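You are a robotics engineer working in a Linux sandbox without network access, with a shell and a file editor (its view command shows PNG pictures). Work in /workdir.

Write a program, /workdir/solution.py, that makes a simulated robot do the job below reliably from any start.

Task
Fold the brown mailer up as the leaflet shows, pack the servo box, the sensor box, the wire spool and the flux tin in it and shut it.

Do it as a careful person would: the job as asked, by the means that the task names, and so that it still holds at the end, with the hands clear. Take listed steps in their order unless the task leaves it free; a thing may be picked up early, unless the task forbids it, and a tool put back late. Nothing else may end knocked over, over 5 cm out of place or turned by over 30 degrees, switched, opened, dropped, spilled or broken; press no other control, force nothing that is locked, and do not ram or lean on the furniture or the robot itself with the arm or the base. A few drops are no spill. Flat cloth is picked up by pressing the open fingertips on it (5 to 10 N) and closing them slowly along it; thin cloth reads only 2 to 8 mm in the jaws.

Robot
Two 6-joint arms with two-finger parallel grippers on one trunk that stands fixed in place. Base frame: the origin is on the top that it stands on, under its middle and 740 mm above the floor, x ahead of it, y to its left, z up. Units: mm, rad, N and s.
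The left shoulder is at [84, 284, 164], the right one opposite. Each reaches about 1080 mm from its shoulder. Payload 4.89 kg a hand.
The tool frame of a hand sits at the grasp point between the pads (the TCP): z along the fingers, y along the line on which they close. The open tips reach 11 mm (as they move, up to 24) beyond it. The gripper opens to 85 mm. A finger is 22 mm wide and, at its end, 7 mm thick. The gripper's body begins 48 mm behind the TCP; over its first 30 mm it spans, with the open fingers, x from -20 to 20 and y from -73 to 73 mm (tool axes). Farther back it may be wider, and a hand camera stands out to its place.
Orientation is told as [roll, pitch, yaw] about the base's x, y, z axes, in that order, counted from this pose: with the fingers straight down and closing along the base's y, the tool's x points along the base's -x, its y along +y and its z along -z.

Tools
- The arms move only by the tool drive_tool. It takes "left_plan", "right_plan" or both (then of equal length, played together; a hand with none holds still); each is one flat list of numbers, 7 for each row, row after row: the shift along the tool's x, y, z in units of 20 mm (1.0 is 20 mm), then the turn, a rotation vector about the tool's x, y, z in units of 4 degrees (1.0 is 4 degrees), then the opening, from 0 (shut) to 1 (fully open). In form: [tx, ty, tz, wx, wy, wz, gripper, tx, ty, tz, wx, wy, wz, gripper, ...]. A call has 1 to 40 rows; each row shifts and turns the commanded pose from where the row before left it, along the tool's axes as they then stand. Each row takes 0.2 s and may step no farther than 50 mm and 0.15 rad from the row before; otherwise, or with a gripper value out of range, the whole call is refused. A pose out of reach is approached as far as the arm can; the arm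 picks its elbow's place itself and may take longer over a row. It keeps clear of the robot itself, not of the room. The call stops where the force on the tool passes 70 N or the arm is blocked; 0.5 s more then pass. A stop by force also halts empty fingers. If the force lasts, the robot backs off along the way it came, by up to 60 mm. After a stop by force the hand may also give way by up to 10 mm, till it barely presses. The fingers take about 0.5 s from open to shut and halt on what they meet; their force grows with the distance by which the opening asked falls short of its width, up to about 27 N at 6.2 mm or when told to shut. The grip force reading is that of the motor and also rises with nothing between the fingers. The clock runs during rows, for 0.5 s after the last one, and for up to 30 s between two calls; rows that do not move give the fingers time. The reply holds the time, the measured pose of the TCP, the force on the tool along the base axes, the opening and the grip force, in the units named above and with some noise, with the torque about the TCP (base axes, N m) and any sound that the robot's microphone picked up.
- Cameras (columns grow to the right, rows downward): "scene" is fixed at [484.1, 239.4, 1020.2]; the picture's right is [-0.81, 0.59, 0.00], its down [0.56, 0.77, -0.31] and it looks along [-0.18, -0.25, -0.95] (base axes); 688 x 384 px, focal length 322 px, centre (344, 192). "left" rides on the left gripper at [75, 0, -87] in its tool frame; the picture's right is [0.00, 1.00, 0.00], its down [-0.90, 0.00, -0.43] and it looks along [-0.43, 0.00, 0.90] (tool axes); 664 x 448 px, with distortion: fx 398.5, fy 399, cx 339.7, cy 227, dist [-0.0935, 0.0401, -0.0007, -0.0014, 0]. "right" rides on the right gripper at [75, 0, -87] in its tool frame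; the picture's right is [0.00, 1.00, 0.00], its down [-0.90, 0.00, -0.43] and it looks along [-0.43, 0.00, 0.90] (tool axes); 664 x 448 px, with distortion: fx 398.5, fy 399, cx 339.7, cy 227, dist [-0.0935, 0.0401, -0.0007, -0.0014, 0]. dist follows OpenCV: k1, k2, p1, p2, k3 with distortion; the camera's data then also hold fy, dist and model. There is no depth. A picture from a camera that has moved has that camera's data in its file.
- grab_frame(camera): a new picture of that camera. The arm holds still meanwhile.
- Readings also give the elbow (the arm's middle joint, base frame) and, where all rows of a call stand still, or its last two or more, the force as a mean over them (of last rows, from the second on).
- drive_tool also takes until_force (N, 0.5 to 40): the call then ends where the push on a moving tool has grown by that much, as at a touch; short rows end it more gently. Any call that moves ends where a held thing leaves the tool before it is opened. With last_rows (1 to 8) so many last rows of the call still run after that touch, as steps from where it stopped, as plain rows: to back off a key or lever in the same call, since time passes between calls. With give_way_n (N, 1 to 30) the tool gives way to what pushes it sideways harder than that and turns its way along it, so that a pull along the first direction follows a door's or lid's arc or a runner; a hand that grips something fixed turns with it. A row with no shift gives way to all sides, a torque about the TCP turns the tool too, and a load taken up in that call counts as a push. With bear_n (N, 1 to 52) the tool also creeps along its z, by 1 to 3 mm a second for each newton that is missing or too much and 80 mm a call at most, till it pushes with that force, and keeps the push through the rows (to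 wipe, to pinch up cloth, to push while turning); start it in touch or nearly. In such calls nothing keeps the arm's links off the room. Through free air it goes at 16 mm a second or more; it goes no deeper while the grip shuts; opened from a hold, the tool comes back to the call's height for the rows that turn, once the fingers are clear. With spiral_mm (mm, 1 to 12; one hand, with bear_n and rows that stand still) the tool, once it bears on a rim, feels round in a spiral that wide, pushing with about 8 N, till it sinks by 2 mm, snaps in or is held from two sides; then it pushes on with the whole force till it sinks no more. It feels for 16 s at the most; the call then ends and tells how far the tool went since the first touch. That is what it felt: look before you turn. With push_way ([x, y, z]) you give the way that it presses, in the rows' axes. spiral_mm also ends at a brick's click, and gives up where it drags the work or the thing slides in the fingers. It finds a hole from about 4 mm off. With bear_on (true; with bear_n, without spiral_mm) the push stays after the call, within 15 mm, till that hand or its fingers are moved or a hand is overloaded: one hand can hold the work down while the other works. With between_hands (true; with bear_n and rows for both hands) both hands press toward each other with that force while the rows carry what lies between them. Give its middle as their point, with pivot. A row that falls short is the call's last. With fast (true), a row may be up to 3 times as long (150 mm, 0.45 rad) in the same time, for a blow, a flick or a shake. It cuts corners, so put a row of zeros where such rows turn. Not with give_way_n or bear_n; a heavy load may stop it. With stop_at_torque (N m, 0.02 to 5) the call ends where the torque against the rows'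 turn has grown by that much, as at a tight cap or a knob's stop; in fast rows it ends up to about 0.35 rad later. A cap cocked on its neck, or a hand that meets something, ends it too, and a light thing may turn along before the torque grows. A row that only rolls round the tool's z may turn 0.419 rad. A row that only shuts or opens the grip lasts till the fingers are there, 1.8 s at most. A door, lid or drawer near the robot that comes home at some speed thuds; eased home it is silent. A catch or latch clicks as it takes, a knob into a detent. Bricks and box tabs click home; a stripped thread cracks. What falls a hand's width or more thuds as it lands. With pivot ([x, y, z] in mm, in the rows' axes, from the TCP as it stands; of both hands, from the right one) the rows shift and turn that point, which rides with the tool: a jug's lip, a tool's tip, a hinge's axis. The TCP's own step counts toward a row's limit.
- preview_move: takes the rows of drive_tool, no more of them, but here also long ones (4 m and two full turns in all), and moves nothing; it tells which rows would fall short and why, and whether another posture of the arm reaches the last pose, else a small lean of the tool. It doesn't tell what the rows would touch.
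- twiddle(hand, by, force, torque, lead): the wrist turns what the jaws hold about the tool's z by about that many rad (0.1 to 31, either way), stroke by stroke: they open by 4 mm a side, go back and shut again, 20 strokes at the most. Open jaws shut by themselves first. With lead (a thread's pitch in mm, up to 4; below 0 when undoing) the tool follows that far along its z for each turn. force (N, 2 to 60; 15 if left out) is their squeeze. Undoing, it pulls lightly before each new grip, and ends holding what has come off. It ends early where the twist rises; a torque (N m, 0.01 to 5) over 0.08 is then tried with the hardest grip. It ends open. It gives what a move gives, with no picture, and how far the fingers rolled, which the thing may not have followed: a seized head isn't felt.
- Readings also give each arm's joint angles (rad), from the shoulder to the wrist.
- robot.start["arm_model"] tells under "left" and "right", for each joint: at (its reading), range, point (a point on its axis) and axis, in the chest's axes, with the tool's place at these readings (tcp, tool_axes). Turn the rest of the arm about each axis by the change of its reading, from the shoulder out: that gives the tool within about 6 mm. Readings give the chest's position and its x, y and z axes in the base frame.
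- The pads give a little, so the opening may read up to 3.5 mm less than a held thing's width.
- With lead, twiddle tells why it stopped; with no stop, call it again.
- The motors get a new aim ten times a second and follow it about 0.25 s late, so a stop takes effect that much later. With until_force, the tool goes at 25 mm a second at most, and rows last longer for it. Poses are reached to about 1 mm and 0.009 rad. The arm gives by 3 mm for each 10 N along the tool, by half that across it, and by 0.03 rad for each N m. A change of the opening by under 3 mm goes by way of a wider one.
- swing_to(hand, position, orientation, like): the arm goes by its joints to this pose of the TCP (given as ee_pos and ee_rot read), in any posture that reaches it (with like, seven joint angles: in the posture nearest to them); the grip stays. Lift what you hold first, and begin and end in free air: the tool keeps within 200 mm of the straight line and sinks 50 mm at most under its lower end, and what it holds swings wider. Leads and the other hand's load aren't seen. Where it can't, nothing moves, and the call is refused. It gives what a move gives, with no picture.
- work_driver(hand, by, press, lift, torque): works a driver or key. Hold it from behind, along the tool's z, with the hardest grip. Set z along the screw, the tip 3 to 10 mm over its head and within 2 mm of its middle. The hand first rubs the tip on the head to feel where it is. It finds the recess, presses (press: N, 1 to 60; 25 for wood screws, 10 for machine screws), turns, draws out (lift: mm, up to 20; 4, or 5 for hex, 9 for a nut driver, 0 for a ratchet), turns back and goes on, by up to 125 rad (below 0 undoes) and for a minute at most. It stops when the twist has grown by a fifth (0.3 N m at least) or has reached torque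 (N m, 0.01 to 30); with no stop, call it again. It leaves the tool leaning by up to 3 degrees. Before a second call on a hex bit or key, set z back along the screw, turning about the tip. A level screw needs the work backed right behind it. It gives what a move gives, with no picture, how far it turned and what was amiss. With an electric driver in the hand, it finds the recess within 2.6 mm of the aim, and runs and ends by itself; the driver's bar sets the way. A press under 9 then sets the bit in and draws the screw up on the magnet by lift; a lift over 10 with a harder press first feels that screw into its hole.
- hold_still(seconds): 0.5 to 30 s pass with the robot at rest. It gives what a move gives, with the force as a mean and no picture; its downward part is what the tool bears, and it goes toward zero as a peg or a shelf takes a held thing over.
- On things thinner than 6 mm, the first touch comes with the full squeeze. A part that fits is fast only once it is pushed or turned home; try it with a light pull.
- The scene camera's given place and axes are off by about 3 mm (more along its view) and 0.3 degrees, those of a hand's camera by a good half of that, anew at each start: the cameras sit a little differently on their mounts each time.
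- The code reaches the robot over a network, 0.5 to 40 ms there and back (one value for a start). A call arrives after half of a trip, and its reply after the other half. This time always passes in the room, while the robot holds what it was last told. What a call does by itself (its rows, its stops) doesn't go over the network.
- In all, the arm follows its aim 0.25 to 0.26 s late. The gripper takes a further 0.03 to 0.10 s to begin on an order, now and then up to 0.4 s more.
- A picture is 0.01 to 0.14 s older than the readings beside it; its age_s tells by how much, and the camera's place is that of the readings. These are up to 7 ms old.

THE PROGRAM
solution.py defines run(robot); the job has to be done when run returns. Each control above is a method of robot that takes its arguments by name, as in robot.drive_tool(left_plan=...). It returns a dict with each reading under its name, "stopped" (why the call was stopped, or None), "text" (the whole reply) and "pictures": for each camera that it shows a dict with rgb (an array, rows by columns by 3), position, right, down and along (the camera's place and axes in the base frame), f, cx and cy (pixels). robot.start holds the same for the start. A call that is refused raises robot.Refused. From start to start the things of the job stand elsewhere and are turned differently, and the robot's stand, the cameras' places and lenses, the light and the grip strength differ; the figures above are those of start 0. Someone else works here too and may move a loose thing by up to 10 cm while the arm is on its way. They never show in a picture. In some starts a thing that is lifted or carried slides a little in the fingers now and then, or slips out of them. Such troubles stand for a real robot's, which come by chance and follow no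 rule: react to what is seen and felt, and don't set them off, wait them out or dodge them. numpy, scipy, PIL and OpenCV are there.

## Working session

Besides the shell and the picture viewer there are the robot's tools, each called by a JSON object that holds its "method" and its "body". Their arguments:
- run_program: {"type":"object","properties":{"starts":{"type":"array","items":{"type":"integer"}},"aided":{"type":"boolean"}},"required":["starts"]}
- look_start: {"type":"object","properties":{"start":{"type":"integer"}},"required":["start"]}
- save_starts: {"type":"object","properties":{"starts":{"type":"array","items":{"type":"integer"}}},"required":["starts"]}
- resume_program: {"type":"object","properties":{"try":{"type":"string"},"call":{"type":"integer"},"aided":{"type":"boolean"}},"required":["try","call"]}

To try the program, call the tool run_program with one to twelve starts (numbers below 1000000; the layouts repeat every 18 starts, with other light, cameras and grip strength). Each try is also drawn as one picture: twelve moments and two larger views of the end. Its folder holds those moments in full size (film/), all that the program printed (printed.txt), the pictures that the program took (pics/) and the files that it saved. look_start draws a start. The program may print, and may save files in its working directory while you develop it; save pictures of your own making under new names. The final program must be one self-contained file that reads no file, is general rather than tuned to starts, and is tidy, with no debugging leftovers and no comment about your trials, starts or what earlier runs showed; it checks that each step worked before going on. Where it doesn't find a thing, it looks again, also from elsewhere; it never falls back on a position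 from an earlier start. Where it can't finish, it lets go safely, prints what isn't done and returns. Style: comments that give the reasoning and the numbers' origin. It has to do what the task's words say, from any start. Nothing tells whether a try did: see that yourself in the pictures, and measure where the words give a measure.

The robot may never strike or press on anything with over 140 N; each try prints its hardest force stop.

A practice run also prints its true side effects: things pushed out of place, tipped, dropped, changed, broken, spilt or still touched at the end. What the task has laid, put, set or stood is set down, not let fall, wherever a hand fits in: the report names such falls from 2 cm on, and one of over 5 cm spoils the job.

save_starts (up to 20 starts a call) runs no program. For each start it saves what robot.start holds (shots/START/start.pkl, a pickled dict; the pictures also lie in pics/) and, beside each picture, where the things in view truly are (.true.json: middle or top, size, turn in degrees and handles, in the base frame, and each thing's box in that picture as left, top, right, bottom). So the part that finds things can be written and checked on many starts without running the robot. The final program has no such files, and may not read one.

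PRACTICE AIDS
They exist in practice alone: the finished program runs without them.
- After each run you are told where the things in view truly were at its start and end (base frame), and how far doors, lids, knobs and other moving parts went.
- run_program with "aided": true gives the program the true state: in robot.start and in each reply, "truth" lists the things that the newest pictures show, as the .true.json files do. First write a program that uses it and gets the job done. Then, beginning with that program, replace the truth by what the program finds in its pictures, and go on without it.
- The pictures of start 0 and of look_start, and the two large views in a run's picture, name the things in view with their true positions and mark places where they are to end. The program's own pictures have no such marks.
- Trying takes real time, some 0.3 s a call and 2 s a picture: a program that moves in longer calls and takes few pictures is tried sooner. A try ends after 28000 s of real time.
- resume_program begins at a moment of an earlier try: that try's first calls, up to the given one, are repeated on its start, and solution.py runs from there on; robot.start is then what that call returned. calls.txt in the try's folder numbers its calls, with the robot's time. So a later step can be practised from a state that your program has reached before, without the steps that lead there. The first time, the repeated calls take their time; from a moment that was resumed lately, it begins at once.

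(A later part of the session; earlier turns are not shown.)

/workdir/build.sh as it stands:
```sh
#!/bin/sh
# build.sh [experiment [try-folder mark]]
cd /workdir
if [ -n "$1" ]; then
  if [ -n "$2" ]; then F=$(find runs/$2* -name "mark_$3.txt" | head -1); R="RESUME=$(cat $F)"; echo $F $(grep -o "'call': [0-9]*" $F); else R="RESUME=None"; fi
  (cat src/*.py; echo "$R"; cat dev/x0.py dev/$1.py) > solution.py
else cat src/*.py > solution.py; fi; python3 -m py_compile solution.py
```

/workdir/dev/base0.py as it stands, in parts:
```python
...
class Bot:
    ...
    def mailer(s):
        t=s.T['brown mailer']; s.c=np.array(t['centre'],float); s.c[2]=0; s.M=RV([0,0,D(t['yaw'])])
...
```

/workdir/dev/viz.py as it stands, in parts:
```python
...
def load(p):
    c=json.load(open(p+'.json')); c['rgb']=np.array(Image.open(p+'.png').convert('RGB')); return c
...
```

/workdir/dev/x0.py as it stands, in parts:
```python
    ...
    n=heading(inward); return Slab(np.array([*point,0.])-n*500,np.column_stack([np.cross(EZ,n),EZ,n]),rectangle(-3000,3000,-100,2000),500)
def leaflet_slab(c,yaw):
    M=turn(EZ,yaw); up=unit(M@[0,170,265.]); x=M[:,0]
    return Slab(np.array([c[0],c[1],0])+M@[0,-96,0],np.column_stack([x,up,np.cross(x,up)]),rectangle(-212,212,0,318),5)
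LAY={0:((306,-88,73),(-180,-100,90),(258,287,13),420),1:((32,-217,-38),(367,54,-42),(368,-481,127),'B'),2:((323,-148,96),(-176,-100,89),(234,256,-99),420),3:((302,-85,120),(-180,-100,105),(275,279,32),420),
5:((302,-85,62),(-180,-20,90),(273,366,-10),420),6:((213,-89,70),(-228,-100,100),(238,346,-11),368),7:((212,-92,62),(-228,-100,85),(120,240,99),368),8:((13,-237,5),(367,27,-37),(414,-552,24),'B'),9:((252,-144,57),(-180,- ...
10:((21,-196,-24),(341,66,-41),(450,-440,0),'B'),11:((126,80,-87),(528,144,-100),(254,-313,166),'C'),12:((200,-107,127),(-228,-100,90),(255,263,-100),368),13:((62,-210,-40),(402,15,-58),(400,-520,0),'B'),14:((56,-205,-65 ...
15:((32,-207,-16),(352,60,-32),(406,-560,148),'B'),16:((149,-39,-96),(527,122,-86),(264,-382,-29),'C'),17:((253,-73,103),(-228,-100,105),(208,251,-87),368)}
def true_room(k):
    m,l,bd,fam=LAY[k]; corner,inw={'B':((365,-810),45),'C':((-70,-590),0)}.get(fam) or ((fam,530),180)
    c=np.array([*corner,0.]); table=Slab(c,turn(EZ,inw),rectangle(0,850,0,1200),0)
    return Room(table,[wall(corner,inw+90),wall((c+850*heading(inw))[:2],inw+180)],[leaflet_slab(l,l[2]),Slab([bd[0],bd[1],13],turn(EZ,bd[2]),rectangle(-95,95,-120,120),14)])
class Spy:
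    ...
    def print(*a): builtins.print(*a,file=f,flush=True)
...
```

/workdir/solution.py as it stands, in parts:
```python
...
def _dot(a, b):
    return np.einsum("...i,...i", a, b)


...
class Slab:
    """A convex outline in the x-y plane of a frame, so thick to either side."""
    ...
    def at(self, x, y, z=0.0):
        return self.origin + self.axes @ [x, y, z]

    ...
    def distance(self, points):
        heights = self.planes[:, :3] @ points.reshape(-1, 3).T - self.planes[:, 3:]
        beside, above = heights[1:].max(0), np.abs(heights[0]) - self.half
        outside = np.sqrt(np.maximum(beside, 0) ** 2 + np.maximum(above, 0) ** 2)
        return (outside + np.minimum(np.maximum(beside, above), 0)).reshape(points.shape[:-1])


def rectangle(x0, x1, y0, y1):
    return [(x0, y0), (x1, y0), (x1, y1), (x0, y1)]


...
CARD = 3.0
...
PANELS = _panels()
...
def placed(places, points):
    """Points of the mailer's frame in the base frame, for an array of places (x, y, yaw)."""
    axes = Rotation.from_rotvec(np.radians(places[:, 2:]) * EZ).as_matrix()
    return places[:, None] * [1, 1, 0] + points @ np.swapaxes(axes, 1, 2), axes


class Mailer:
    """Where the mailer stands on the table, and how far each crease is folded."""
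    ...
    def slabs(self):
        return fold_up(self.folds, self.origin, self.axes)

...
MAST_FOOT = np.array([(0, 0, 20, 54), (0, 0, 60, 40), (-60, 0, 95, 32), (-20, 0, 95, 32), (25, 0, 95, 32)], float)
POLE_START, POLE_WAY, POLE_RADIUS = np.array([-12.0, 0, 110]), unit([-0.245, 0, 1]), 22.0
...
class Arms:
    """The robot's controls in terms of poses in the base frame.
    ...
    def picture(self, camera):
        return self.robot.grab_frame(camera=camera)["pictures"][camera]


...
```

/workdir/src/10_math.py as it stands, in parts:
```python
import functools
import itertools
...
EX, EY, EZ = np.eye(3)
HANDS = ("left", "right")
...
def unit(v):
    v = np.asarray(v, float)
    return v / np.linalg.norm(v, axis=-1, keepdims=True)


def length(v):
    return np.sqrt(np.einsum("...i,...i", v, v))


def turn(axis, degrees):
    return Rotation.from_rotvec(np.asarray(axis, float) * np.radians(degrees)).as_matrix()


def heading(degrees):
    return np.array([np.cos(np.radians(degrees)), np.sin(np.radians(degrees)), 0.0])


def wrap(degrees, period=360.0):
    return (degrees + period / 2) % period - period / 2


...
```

View /workdir/pics/sheet_hand0.png

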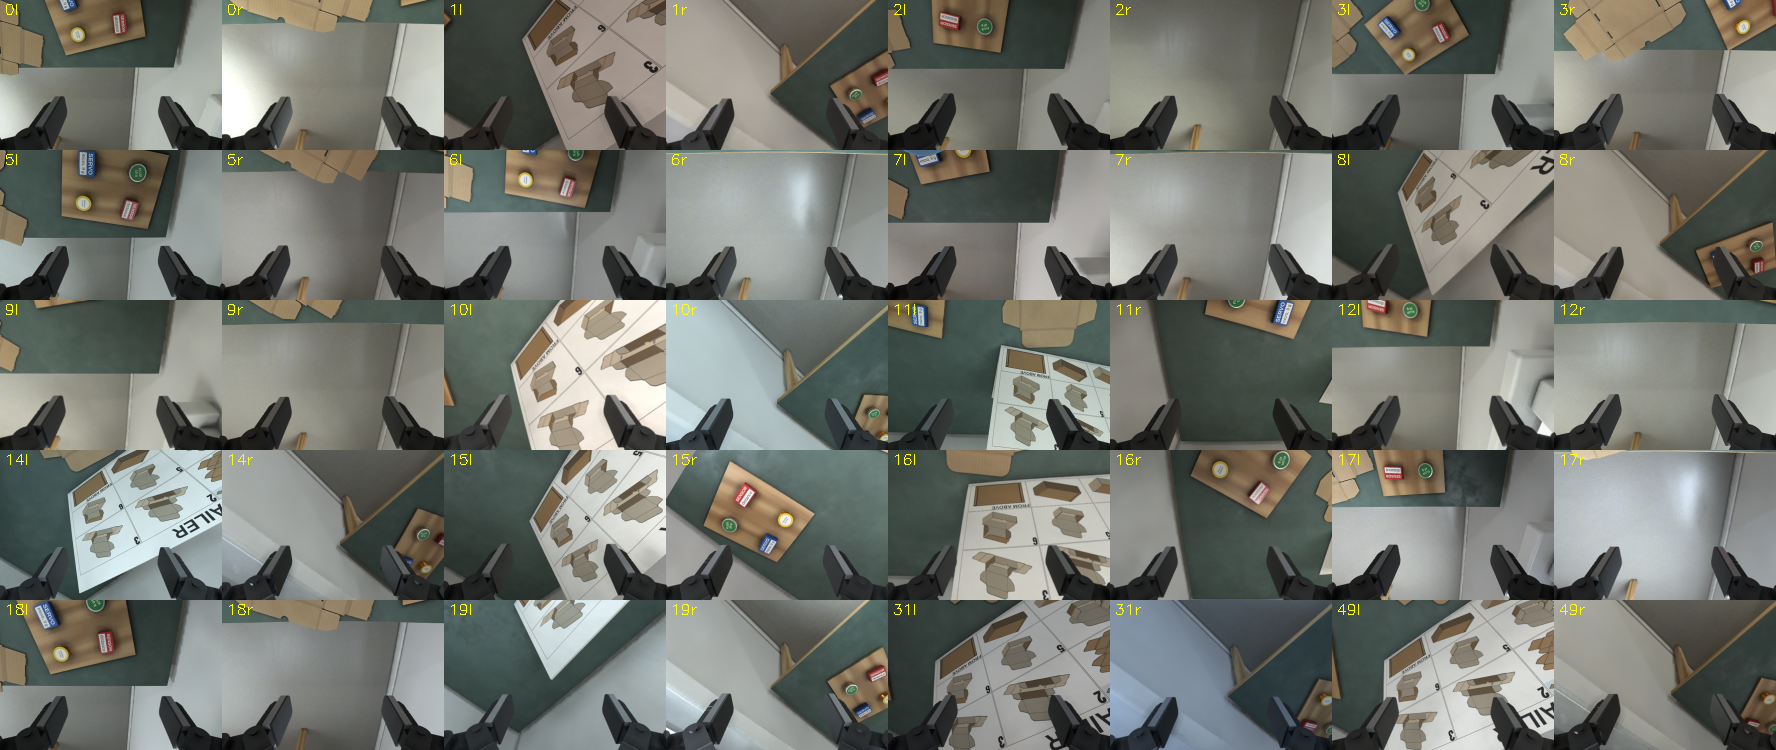

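```bash
cd /workdir; export OMP_NUM_THREADS=1 OPENBLAS_NUM_THREADS=1; cat > src/52_view.py <<'EOF'

# ---------------------------------------------------------------------------- pictures
MAST_BALLS = np.vstack([MAST_FOOT, [(*(POLE_START + t * POLE_WAY), POLE_RADIUS) for t in np.arange(0, 1100, 22.0)]])


def ramp(values, low, high):
    return np.clip((values - low) / (high - low), 0, 1)


def hidden(eye, rays, balls, radii):
    """Which unit rays from an eye meet one of the balls. Those round the eye itself are left out."""
    offsets = balls - eye
    far = length(offsets) > radii + 14
    return (rays @ offsets[far].T > np.sqrt(_dot(offsets, offsets) - np.minimum(radii, length(offsets)) ** 2 + 1e-6)[far]).any(-1)


class View:
    """A picture without its lens's distortion and its colour cast, sorted by colour.

    Colours are told by two logarithmic ratios, which do not change with brightness. Against the robot's own
    grey parts, green over red and blue over green read about (0.16, -0.04) on the table and
    (-0.15, -0.22) on card; the packing board is a little richer than card."""

    def __init__(self, picture, balls, radii, camera):
        self.camera, self.eye = camera, np.array(picture["position"], float)
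        self.axes = np.array([picture[name] for name in ("right", "down", "along")], float)
        self.focal = np.array([picture["f"], picture.get("fy", picture["f"])], float)
        self.centre = np.array([picture["cx"], picture["cy"]]) - 0.5
        rgb = np.ascontiguousarray(picture["rgb"][..., :3])
        if "dist" in picture:
            lens = np.array([[self.focal[0], 0, self.centre[0]], [0, self.focal[1], self.centre[1]], [0, 0, 1]])
            rgb = cv2.undistort(rgb, lens, np.array(picture["dist"], float))
        self.size = rgb.shape[1::-1]
        balls, radii = np.vstack([balls, MAST_BALLS[:, :3]]), np.r_[radii, MAST_BALLS[:, 3]]
        rays = self.rays(4)
        self.free = 1 - self.enlarged(hidden(self.eye, rays, balls, radii + 4))
        self.free[[0, 1, -2, -1]], self.free[:, [0, 1, -2, -1]] = 0, 0
        logs = np.log(cv2.GaussianBlur(rgb.astype(np.float32), (0, 0), 0.8) + 4)
        ratios = np.diff(logs, axis=2)
        grey = self.enlarged(hidden(self.eye, rays, balls[:-len(MAST_BALLS)], 0.55 * radii[:-len(MAST_BALLS)])) > 0.5
        self.ratios = ratios - (np.median(ratios[grey], 0) if grey.sum() > 300 else 0)
        self.light = logs.mean(2)
        a, b = self.ratios[..., 0], self.ratios[..., 1]
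        warmth, off_hue = -0.56 * a - 0.83 * b, np.abs(0.83 * a - 0.56 * b)
        self.brown = ramp(warmth, 0.07, 0.19) * ramp(off_hue - 0.25 * warmth, 0.14, 0.06) * ramp(warmth, 0.85, 0.7)
        self.green = ramp(a, 0.05, 0.11) * ramp(b - 0.5 * a, 0.04, -0.02)

    def rays(self, step):
        """Unit rays through the middles of blocks of pixels."""
        columns, rows = [(np.arange(n // step) + 0.5) * n / (n // step) - 0.5 for n in self.size]
        pixels = (np.stack(np.meshgrid(columns, rows), -1) - self.centre) / self.focal
        return unit(pixels @ self.axes[:2] + self.axes[2])

    def enlarged(self, blocks):
        return cv2.resize(blocks.astype(np.float32), self.size)

    def project(self, points):
        local = (points - self.eye) @ self.axes.T
        return local[..., :2] / np.maximum(local[..., 2:], 1e-2) * self.focal + self.centre

    def read(self, image, points):
        """An image's values where these points appear, 0 outside of it."""
        pixels = self.project(points).clip(-9, 4000).astype(np.float32)
        rows = -(-pixels[..., 0].size // 1000)
        values = cv2.remap(image.astype(np.float32, copy=False), np.resize(pixels, (rows, 1000, 2)), None, cv2.INTER_LINEAR)
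        return values.ravel()[:pixels[..., 0].size].reshape(pixels.shape[:-1])

    def outline(self, points, shrink=1):
        """The hull of some points' images, for OpenCV's drawing with 4 bits of fraction."""
        pixels = (self.project(points) + 0.5) / shrink - 0.5
        return cv2.convexHull(np.round(16 * pixels.clip(-4000, 4000)).astype(np.int32))

    def cover(self, points):
        """Leave out what the hull of these points hides."""
        if ((points - self.eye) @ self.axes[2]).min() > 1:
            cv2.fillConvexPoly(self.free, self.outline(points), 0, shift=4)

EOF
cat > src/54_room.py <<'EOF'

# ---------------------------------------------------------------------------- finding the room
# Sizes as measured in the pictures.
TABLE = np.array([850.0, 1200.0])
BOARD, BOARD_TOP = np.array([190.0, 240.0]), 8.0
LEAFLET_WIDTH, LEAFLET_FOOT, LEAFLET_SLOPE = 420.0, 96.0, np.array([0, 170.0, 265.0])
MAP_REACH = 1250.0


def top_view(views, evidence, cell, height=0.0):
    """The views' mean evidence on a level plane, as a square map round the base frame's origin (rows along x)."""
    steps = np.arange(-MAP_REACH, MAP_REACH + cell / 2, cell)
    points = np.stack([*np.meshgrid(steps, steps, indexing="ij"), np.full((len(steps),) * 2, height)], -1)
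    total = sum(view.read(evidence(view) * view.free, points) for view in views)
    return total / np.maximum(sum(view.read(view.free, points) for view in views), 1)


def best_place(evidence, cell, outlines, yaws, border=0.0):
    """The (x, y, yaw) at which some outlines gather most evidence on a map while a border round
    them gathers least, and the mean evidence that they gather there."""
    half = int((max(length(np.asarray(o)).max() for o in outlines) + border) / cell) + 2
    rows, columns = [np.flatnonzero((evidence > 0.3).any(axis)) for axis in (1, 0)]
    if not len(rows):
        return np.zeros(3), 0.0
    corner = np.maximum([rows[0] - half, columns[0] - half], 0)
    evidence, best = evidence[corner[0]:rows[-1] + half, corner[1]:columns[-1] + half].astype(np.float32), (-np.inf,)
    for yaw in yaws:
        shape = np.zeros((2 * half + 1,) * 2, np.float32)
        for outline in outlines:
            corners = (np.asarray(outline) @ turn(EZ, yaw)[:2, :2].T / cell + half)[:, ::-1]
            cv2.fillConvexPoly(shape, np.round(16 * corners).astype(np.int32), 1, shift=4)
        around = cv2.dilate(shape, np.ones((2 * int(border / cell) + 1,) * 2)) - shape
        scores = cv2.filter2D(evidence, -1, shape - 0.7 * around, borderType=cv2.BORDER_CONSTANT) / shape.sum()
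        best = max(best, (scores.max(), yaw, np.unravel_index(scores.argmax(), scores.shape)))
    return np.array([*((corner + best[2]) * cell - MAP_REACH), best[1]]), best[0]


def climb(score, start, steps, rounds=4):
    """A local maximum of a function of arrays of places, by grids that get finer."""
    offsets = np.array(sorted(itertools.product((-1, 0, 1), repeat=len(start)), key=np.count_nonzero))
    place, steps = np.array(start, float), np.array(steps, float)
    for _ in range(40):
        scores = score(place + offsets * steps)
        place = place + offsets[scores.argmax()] * steps
        if scores.argmax() == 0:
            steps, rounds = steps / 2, rounds - 1
            if not rounds:
                break
    return place, scores.max()


def centred(size):
    return rectangle(-size[0] / 2, size[0] / 2, -size[1] / 2, size[1] / 2)


def find_table(views):
    # What is neither green nor brown may still lie on the table, so it counts for less.
    evidence = top_view(views, lambda v: v.green + 0.4 * v.brown - 0.5 * (1 - v.green - v.brown), 10.0)
    yaw = best_place(evidence, 10.0, [centred(TABLE)], range(0, 180, 4))[0][2]
    place = best_place(evidence, 10.0, [centred(TABLE)], yaw + np.arange(-3, 3.1, 0.5))[0]
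    return Slab(place * [1, 1, 0], turn(EZ, place[2]), centred(TABLE), 0.0)


def leaflet_slab(place):
    axes = turn(EZ, place[2])
    up = axes @ unit(LEAFLET_SLOPE)
    return Slab(place * [1, 1, 0] - LEAFLET_FOOT * axes[:, 1], np.column_stack([axes[:, 0], up, np.cross(axes[:, 0], up)]),
                rectangle(-LEAFLET_WIDTH / 2, LEAFLET_WIDTH / 2, 0, length(LEAFLET_SLOPE)), 5.0)


def find_leaflet(views, table):
    """The leaflet leans back on its stand. It has to hide the table wherever that looks white, and nowhere where it looks green."""
    maps = []
    for view in views:
        rays = view.rays(4)
        on_table = view.enlarged(table.distance(view.eye + rays * (view.eye[2] / np.maximum(-rays[..., 2:], 1e-3))) < 1)
        green = view.green * view.free > 0.5
        table_light = np.median(view.light[green]) if green.sum() > 2000 else np.median(view.light) - 0.6
        white = (1 - view.green - view.brown) * ramp(view.light - table_light, 0.2, 0.45)
        maps.append(cv2.GaussianBlur(((white * on_table - 1.5 * view.green) * view.free).astype(np.float32), (0, 0), 3))

    def score(places, count):
        across, up = np.meshgrid(*[(np.arange(n) + 0.5) / n for n in (count + count // 3, count)])
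        face = np.outer(across.ravel() - 0.5, EX) * LEAFLET_WIDTH + np.outer(up.ravel(), LEAFLET_SLOPE) - LEAFLET_FOOT * EY
        points, axes = placed(places, face)
        normals, total = axes @ unit(np.cross(EX, LEAFLET_SLOPE)), 0
        for view, image in zip(views, maps):
            # Each point stands for as much of the table as its piece of the leaflet hides.
            rays = points - view.eye
            area = np.abs(_dot(rays, normals[:, None])) / length(rays) * np.minimum(view.eye[2] / np.maximum(-rays[..., 2], 1), 2) ** 2
            total = total + (view.read(image, points) * area).mean(1)
        return total

    spots = [table.at(x, y)[:2] for x in np.arange(-330, 331, 44) for y in np.arange(-400, 401, 50)]
    facing = np.degrees(np.arctan2(*table.axes[1::-1, 0])) + 90
    places = np.array([(*spot, facing + side + off) for spot in spots for side in (0, 180) for off in range(-45, 46, 15)])
    starts = places[np.argsort(-score(places, 6))[:4]]
    return max((climb(lambda p: score(p, 18), start, (20, 20, 6)) for start in starts), key=lambda found: found[1])


def brown_map(views, table, height):
    def evidence(view):
        return view.brown - view.green - 0.3 * (1 - view.green - view.brown)
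    steps = np.arange(-MAP_REACH, MAP_REACH + 2.5, 5.0)
    near = table.distance(np.stack([*np.meshgrid(steps, steps, indexing="ij"), np.zeros((len(steps),) * 2)], -1)) < 150
    return top_view(views, evidence, 5.0, height) * near


def find_blank(views, table):
    outlines = [panel[3] for panel in PANELS.values()]
    return best_place(brown_map(views, table, CARD), 5.0, outlines, range(0, 360, 5), 15.0)


def find_board(views, table, mailer):
    views = [copy.copy(view) for view in views]
    for view in views:
        view.free = view.free.copy()
        for slab in mailer.slabs().values():
            view.cover(slab.corners())
    return best_place(brown_map(views, table, BOARD_TOP), 5.0, [centred(BOARD)], range(0, 180, 4), 15.0)


def walls_by(table, leaflet, board):
    """The table stands in a corner of the room: one wall is behind the leaflet, the other at the packing board's end."""
    walls = []
    for axis, toward in ((0, heading(leaflet[2] + 90)), (1, board * [1, 1, 0] - table.origin)):
        out = table.axes[:, axis] * np.sign(table.axes[:, axis] @ toward)
        walls.append(Slab(table.origin + out * (TABLE[axis] / 2 + 500), np.column_stack([np.cross(EZ, out), EZ, out]),
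                          rectangle(-3000, 3000, -100, 2000), 500.0))
    return walls

EOF
sed -i 's/^import functools/import copy\nimport functools/' src/10_math.py
sed -i 's/def leaflet_slab(c,yaw)/def leaflet_true(c,yaw)/; s/\[leaflet_slab(l,l\[2\])/[leaflet_true(l,l[2])/' dev/x0.py
./build.sh x3; cat > dev/c2.py <<'EOF'
import sys; sys.path[:0]=['/workdir','/workdir/dev']
from solution import *
import pickle,json,os
class R: pass
sheet=[]
for s in [int(a) for a in sys.argv[1:]] or sorted(int(x) for x in os.listdir('/workdir/shots')):
    st=pickle.load(open(f'/workdir/shots/{s}/start.pkl','rb')); r=R(); r.start=st; arms=Arms(r); k=s%18; room=true_room(k)
    B=np.vstack([np.column_stack(arms.balls(h)) for h in HANDS]); t0=time.time()
    V=[View(p,B[:,:3],B[:,3],c) for c,p in st['pictures'].items()]; t1=time.time()
    T=find_table(V); t2=time.time(); L,ls=find_leaflet(V,T); t3=time.time()
    for v in V: v.cover(leaflet_slab(L).corners())
    M,ms=find_blank(V,T); t4=time.time(); Bd,bs=find_board(V,T,Mailer(*M)); t5=time.time()
    tc=room.table.at(425,600); ty=np.degrees(np.arctan2(*room.table.axes[1::-1,0])); y=np.degrees(np.arctan2(*T.axes[1::-1,0]))
    d=lambda a,b,p:np.r_[(np.array(a)-b)[:2],wrap(a[2]-b[2],p)].round()
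    print('%2d'%s,'T',((T.origin-tc)@room.table.axes)[:2].round(),round(wrap(y-ty,180),1),'L',d(L,LAY[k][1],360),'%.2f'%ls,'M',d(M,LAY[k][0],360),'%.2f'%ms,'B',d(Bd,LAY[k][2],180),'%.2f'%bs,np.diff([t0,t1,t2,t3,t4,t5]))
    v=V[0]; im=st['pictures'][v.camera]['rgb'][...,::-1].copy(); cl=np.stack([1-v.free,v.green*v.free,v.brown*v.free],-1)
    for sl in [T,leaflet_slab(L),Slab(Bd*[1,1,0]+8*EZ,turn(EZ,Bd[2]),centred(BOARD),0)]+list(Mailer(*M).slabs().values()): cv2.polylines(im,[v.outline(sl.corners())],True,(0,255,255),1,shift=4)
    sheet.append(cv2.resize(np.hstack([im,(cl*255).astype(np.uint8)]),(688,192),interpolation=cv2.INTER_AREA))
sheet+=[sheet[0]*0]*(-len(sheet)%3)
cv2.imwrite('/workdir/pics/room.png',np.vstack([np.hstack(sheet[i:i+3]) for i in range(0,len(sheet),3)]))
EOF
python3 dev/c2.py
```

```text
 0 T [-5. -0.] 0.5 L [-14.  -2.  -2.] 0.46 M [-1.  3.  2.] 0.89 B [-3. -2. -1.] 0.84 [0.7 1.4 0.3 1.5 0.7]
 1 T [-25.   5.] 0.0 L [ 2. -5. -1.] 1.03 M [-7. -3. -2.] 0.43 B [ 2. -4.  1.] 0.90 [0.1 1.1 0.3 1.9 0.9]
 2 T [  5. -20.] 0.5 L [-10.   4.   2.] 0.41 M [-3.  3. -1.] 1.03 B [ 1.  4. -1.] 0.65 [0.2 1.1 0.3 1.5 0.7]
 3 T [-5. -0.] 0.5 L [  1. -30.  -6.] 0.34 M [ 3. -5.  0.] 0.72 B [ 0. -4.  0.] 0.85 [0.1 1.1 0.2 1.8 1.3]
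 5 T [ 5. 10.] 0.0 L [-22.  -8.   2.] 0.18 M [-7.  0. -2.] 1.04 B [-3. -1. -2.] 0.84 [0.1 1.2 0.3 1.4 0.7]
 6 T [3. 0.] 0.5 L [-11. -39.   2.] 0.58 M [-3. -1.  0.] 1.00 B [ 2. -1. -1.] 0.72 [0.1 1.  0.2 1.3 0.7]
 7 T [  3. -10.] -0.5 L [-22.  25.  -5.] 0.30 M [-17.   7.  -2.] 0.77 B [ 0. 10.  1.] 0.62 [0.1 1.1 0.2 1.6 1.1]
 8 T [-18.  -2.] 0.0 L [56. 15. -7.] 0.99 M [7. 2. 0.] 0.94 B [ 1. -8.  0.] 0.71 [0.2 1.1 0.3 1.8 0.8]
 9 T [  5. -10.] 0.5 L [-15.   3.  -3.] 0.52 M [-2.  4. -2.] 1.01 B [-1.  1. -1.] 0.54 [0.1 1.1 0.2 1.5 0.7]
10 T [-4. 12.] 0.0 L [ 39.  19. -12.] 0.79 M [-1.  6. -1.] 0.92 B [-5. 15. 88.] 0.58 [0.1 1.  0.2 1.6 0.8]
11 T [-5. 20.] 0.5 L [ 2. -7. -1.] 1.02 M [ -1. -10.   2.] 0.74 B [ 1.  3. -2.] 0.82 [0.1 1.1 0.2 1.2 0.6]
12 T [-37.  10.] 0.0 L [ 44. -25.   4.] 0.39 M [ 0. -3. -2.] 1.03 B [-5.  2.  0.] 0.93 [0.1 1.1 0.2 1.5 0.7]
14 T [-18.  -2.] 0.0 L [33. -4. -5.] 1.06 M [14. -5.  0.] 0.90 B [-1. -5. -1.] 0.53 [0.1 1.1 0.2 1.6 0.9]
15 T [-33.  12.] 0.0 L [ 7. -4. -0.] 0.76 M [-2. -3.  1.] 0.95 B [-1. -5.  0.] 0.91 [0.1 1.  0.2 1.4 0.7]
16 T [-15.  20.] 0.5 L [-5. -2. -3.] 0.75 M [ 1. -6.  1.] 0.82 B [ 1. -3.  1.] 0.68 [0.1 1.2 0.2 1.4 0.7]
17 T [ 3. 10.] 0.5 L [-23. -60.   2.] 0.58 M [-3. -7.  2.] 1.02 B [-3. -6.  3.] 0.67 [0.1 1.1 0.2 1.3 0.7]
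18 T [5. 0.] 0.5 L [-13.   1.  -2.] 0.50 M [-1.  8.  2.] 0.89 B [-3.  3. -1.] 0.93 [0.1 1.3 0.2 1.4 0.7]
19 T [-18.  -2.] 0.0 L [ -3. -10.  -2.] 0.63 M [-2. -8. -2.] 1.00 B [  2. -14.   1.] 0.68 [0.1 1.  0.2 1.8 1.3]
31 T [-4. -2.] -1.0 L [ 7. -9.  0.] 1.13 M [ 3. -5.  0.] 0.85 B [30. 55. 80.] 0.43 [0.1 1.  0.2 1.4 0.6]
49 T [-11.   5.] -1.0 L [ 7. -3. -4.] 1.32 M [-2.  5.  0.] 0.88 B [25. 60. 80.] 0.73 [0.1 1.  0.2 1.4 0.7]
```

View /workdir/pics/room.png

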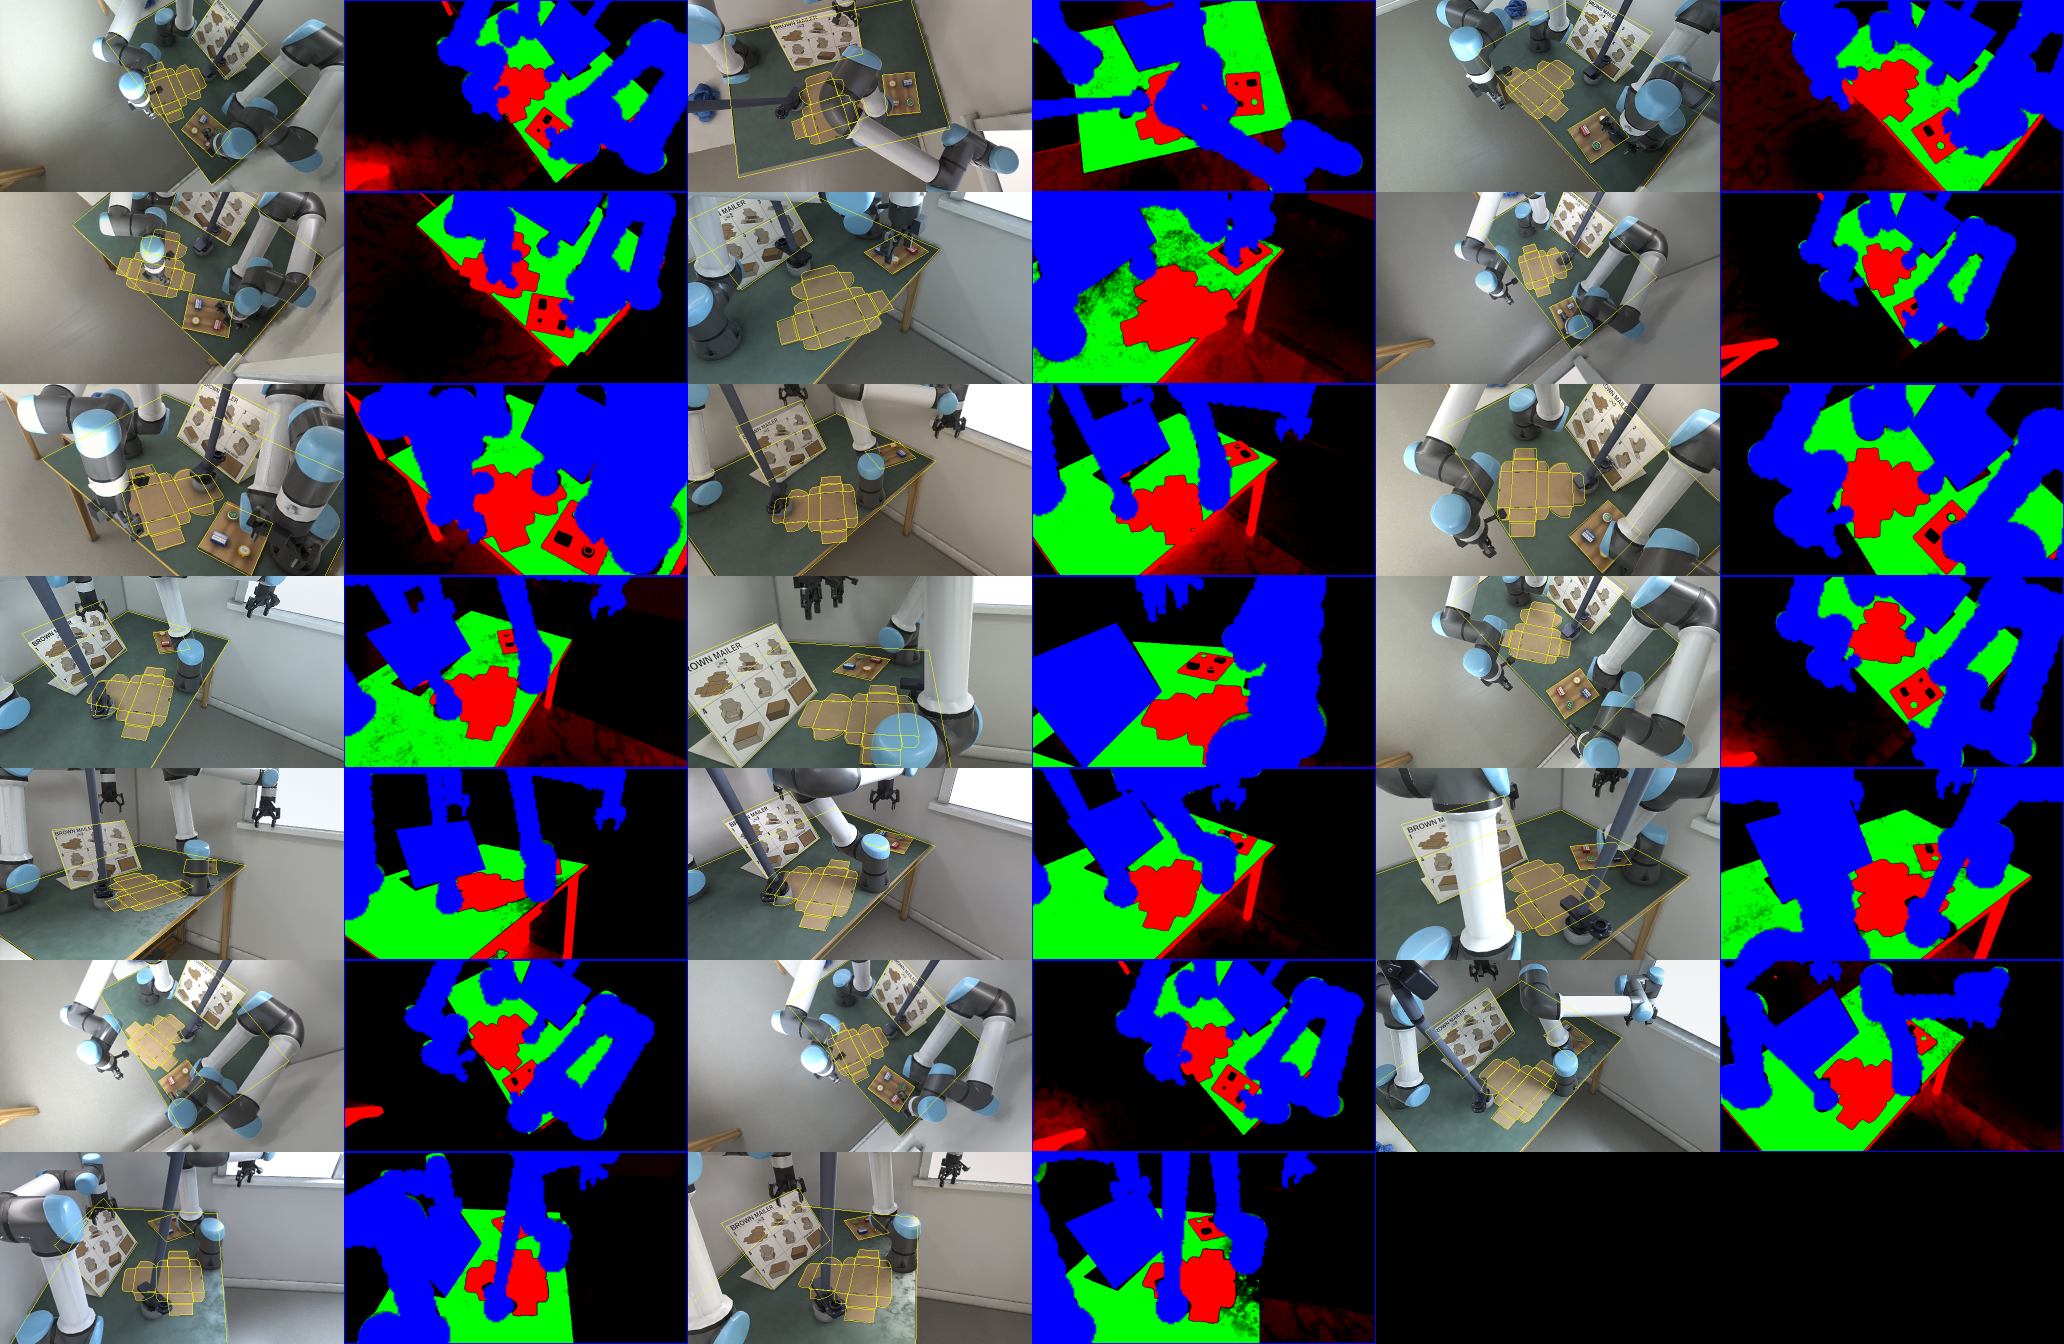

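```bash
cd /workdir && ls -la && ls src dev && wc -l src/*.py && cat build.sh
```

```text
total 156
drwxr-xr-x  9 agent agent  4096 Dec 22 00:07 .
drwxr-xr-x 22 root  root   4096 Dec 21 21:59 ..
drwxr-xr-x  2 agent agent  4096 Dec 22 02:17 __pycache__
-rwxr-xr-x  1 agent agent   383 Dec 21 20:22 build.sh
drwxr-xr-x  2 agent agent  4096 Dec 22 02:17 dev
-rw-r--r--  1 agent agent  1268 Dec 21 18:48 geo.py
-rwxr-xr-x  1 agent agent   109 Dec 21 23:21 lg.sh
drwxr-xr-x  2 agent agent  4096 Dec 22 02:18 pics
drwxr-xr-x 42 agent agent  4096 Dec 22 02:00 runs
drwxr-xr-x 22 agent agent  4096 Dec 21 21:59 shots
-rw-r--r--  1 agent agent 96516 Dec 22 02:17 solution.py
drwxr-xr-x  2 agent agent  4096 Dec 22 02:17 src
drwxr-xr-x  3 agent agent  4096 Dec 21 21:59 start0
-rw-r--r--  1 agent agent   783 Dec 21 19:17 tab.py
-rw-r--r--  1 agent agent   767 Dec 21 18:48 tri.py
dev:
base0.py
c1.py
c2.py
chk1.py
chk2.py
draw.py
dry.py
e1.py
e10.py
e2.py
e3.py
e4.py
e5.py
e6.py
e7.py
e8.py
e9.py
f1.py
f2.py
f3.py
f4.py
f5.py
fake.py
frac.py
kin.py
p1.py
p2.py
p3.py
p4.py
p5.py
sub.py
t1.py
t2.py
v1.py
v2.py
viz.py
why.py
x0.py
x1.py
x2.py
x3.py

src:
10_math.py
20_arm.py
30_mailer.py
40_plan.py
50_robot.py
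52_view.py
54_room.py
60_moves.py
65_places.py
70_work.py
   51 src/10_math.py
  143 src/20_arm.py
  131 src/30_mailer.py
  109 src/40_plan.py
   91 src/50_robot.py
   77 src/52_view.py
  131 src/54_room.py
  582 src/60_moves.py
   73 src/65_places.py
  296 src/70_work.py
 1684 total
#!/bin/sh
# build.sh [experiment [try-folder mark]]
cd /workdir
if [ -n "$1" ]; then
  if [ -n "$2" ]; then F=$(find runs/$2* -name "mark_$3.txt" | head -1); R="RESUME=$(cat $F)"; echo $F $(grep -o "'call': [0-9]*" $F); else R="RESUME=None"; fi
  (cat src/*.py; echo "$R"; cat dev/x0.py dev/$1.py) > solution.py
else cat src/*.py > solution.py; fi; python3 -m py_compile solution.py
```

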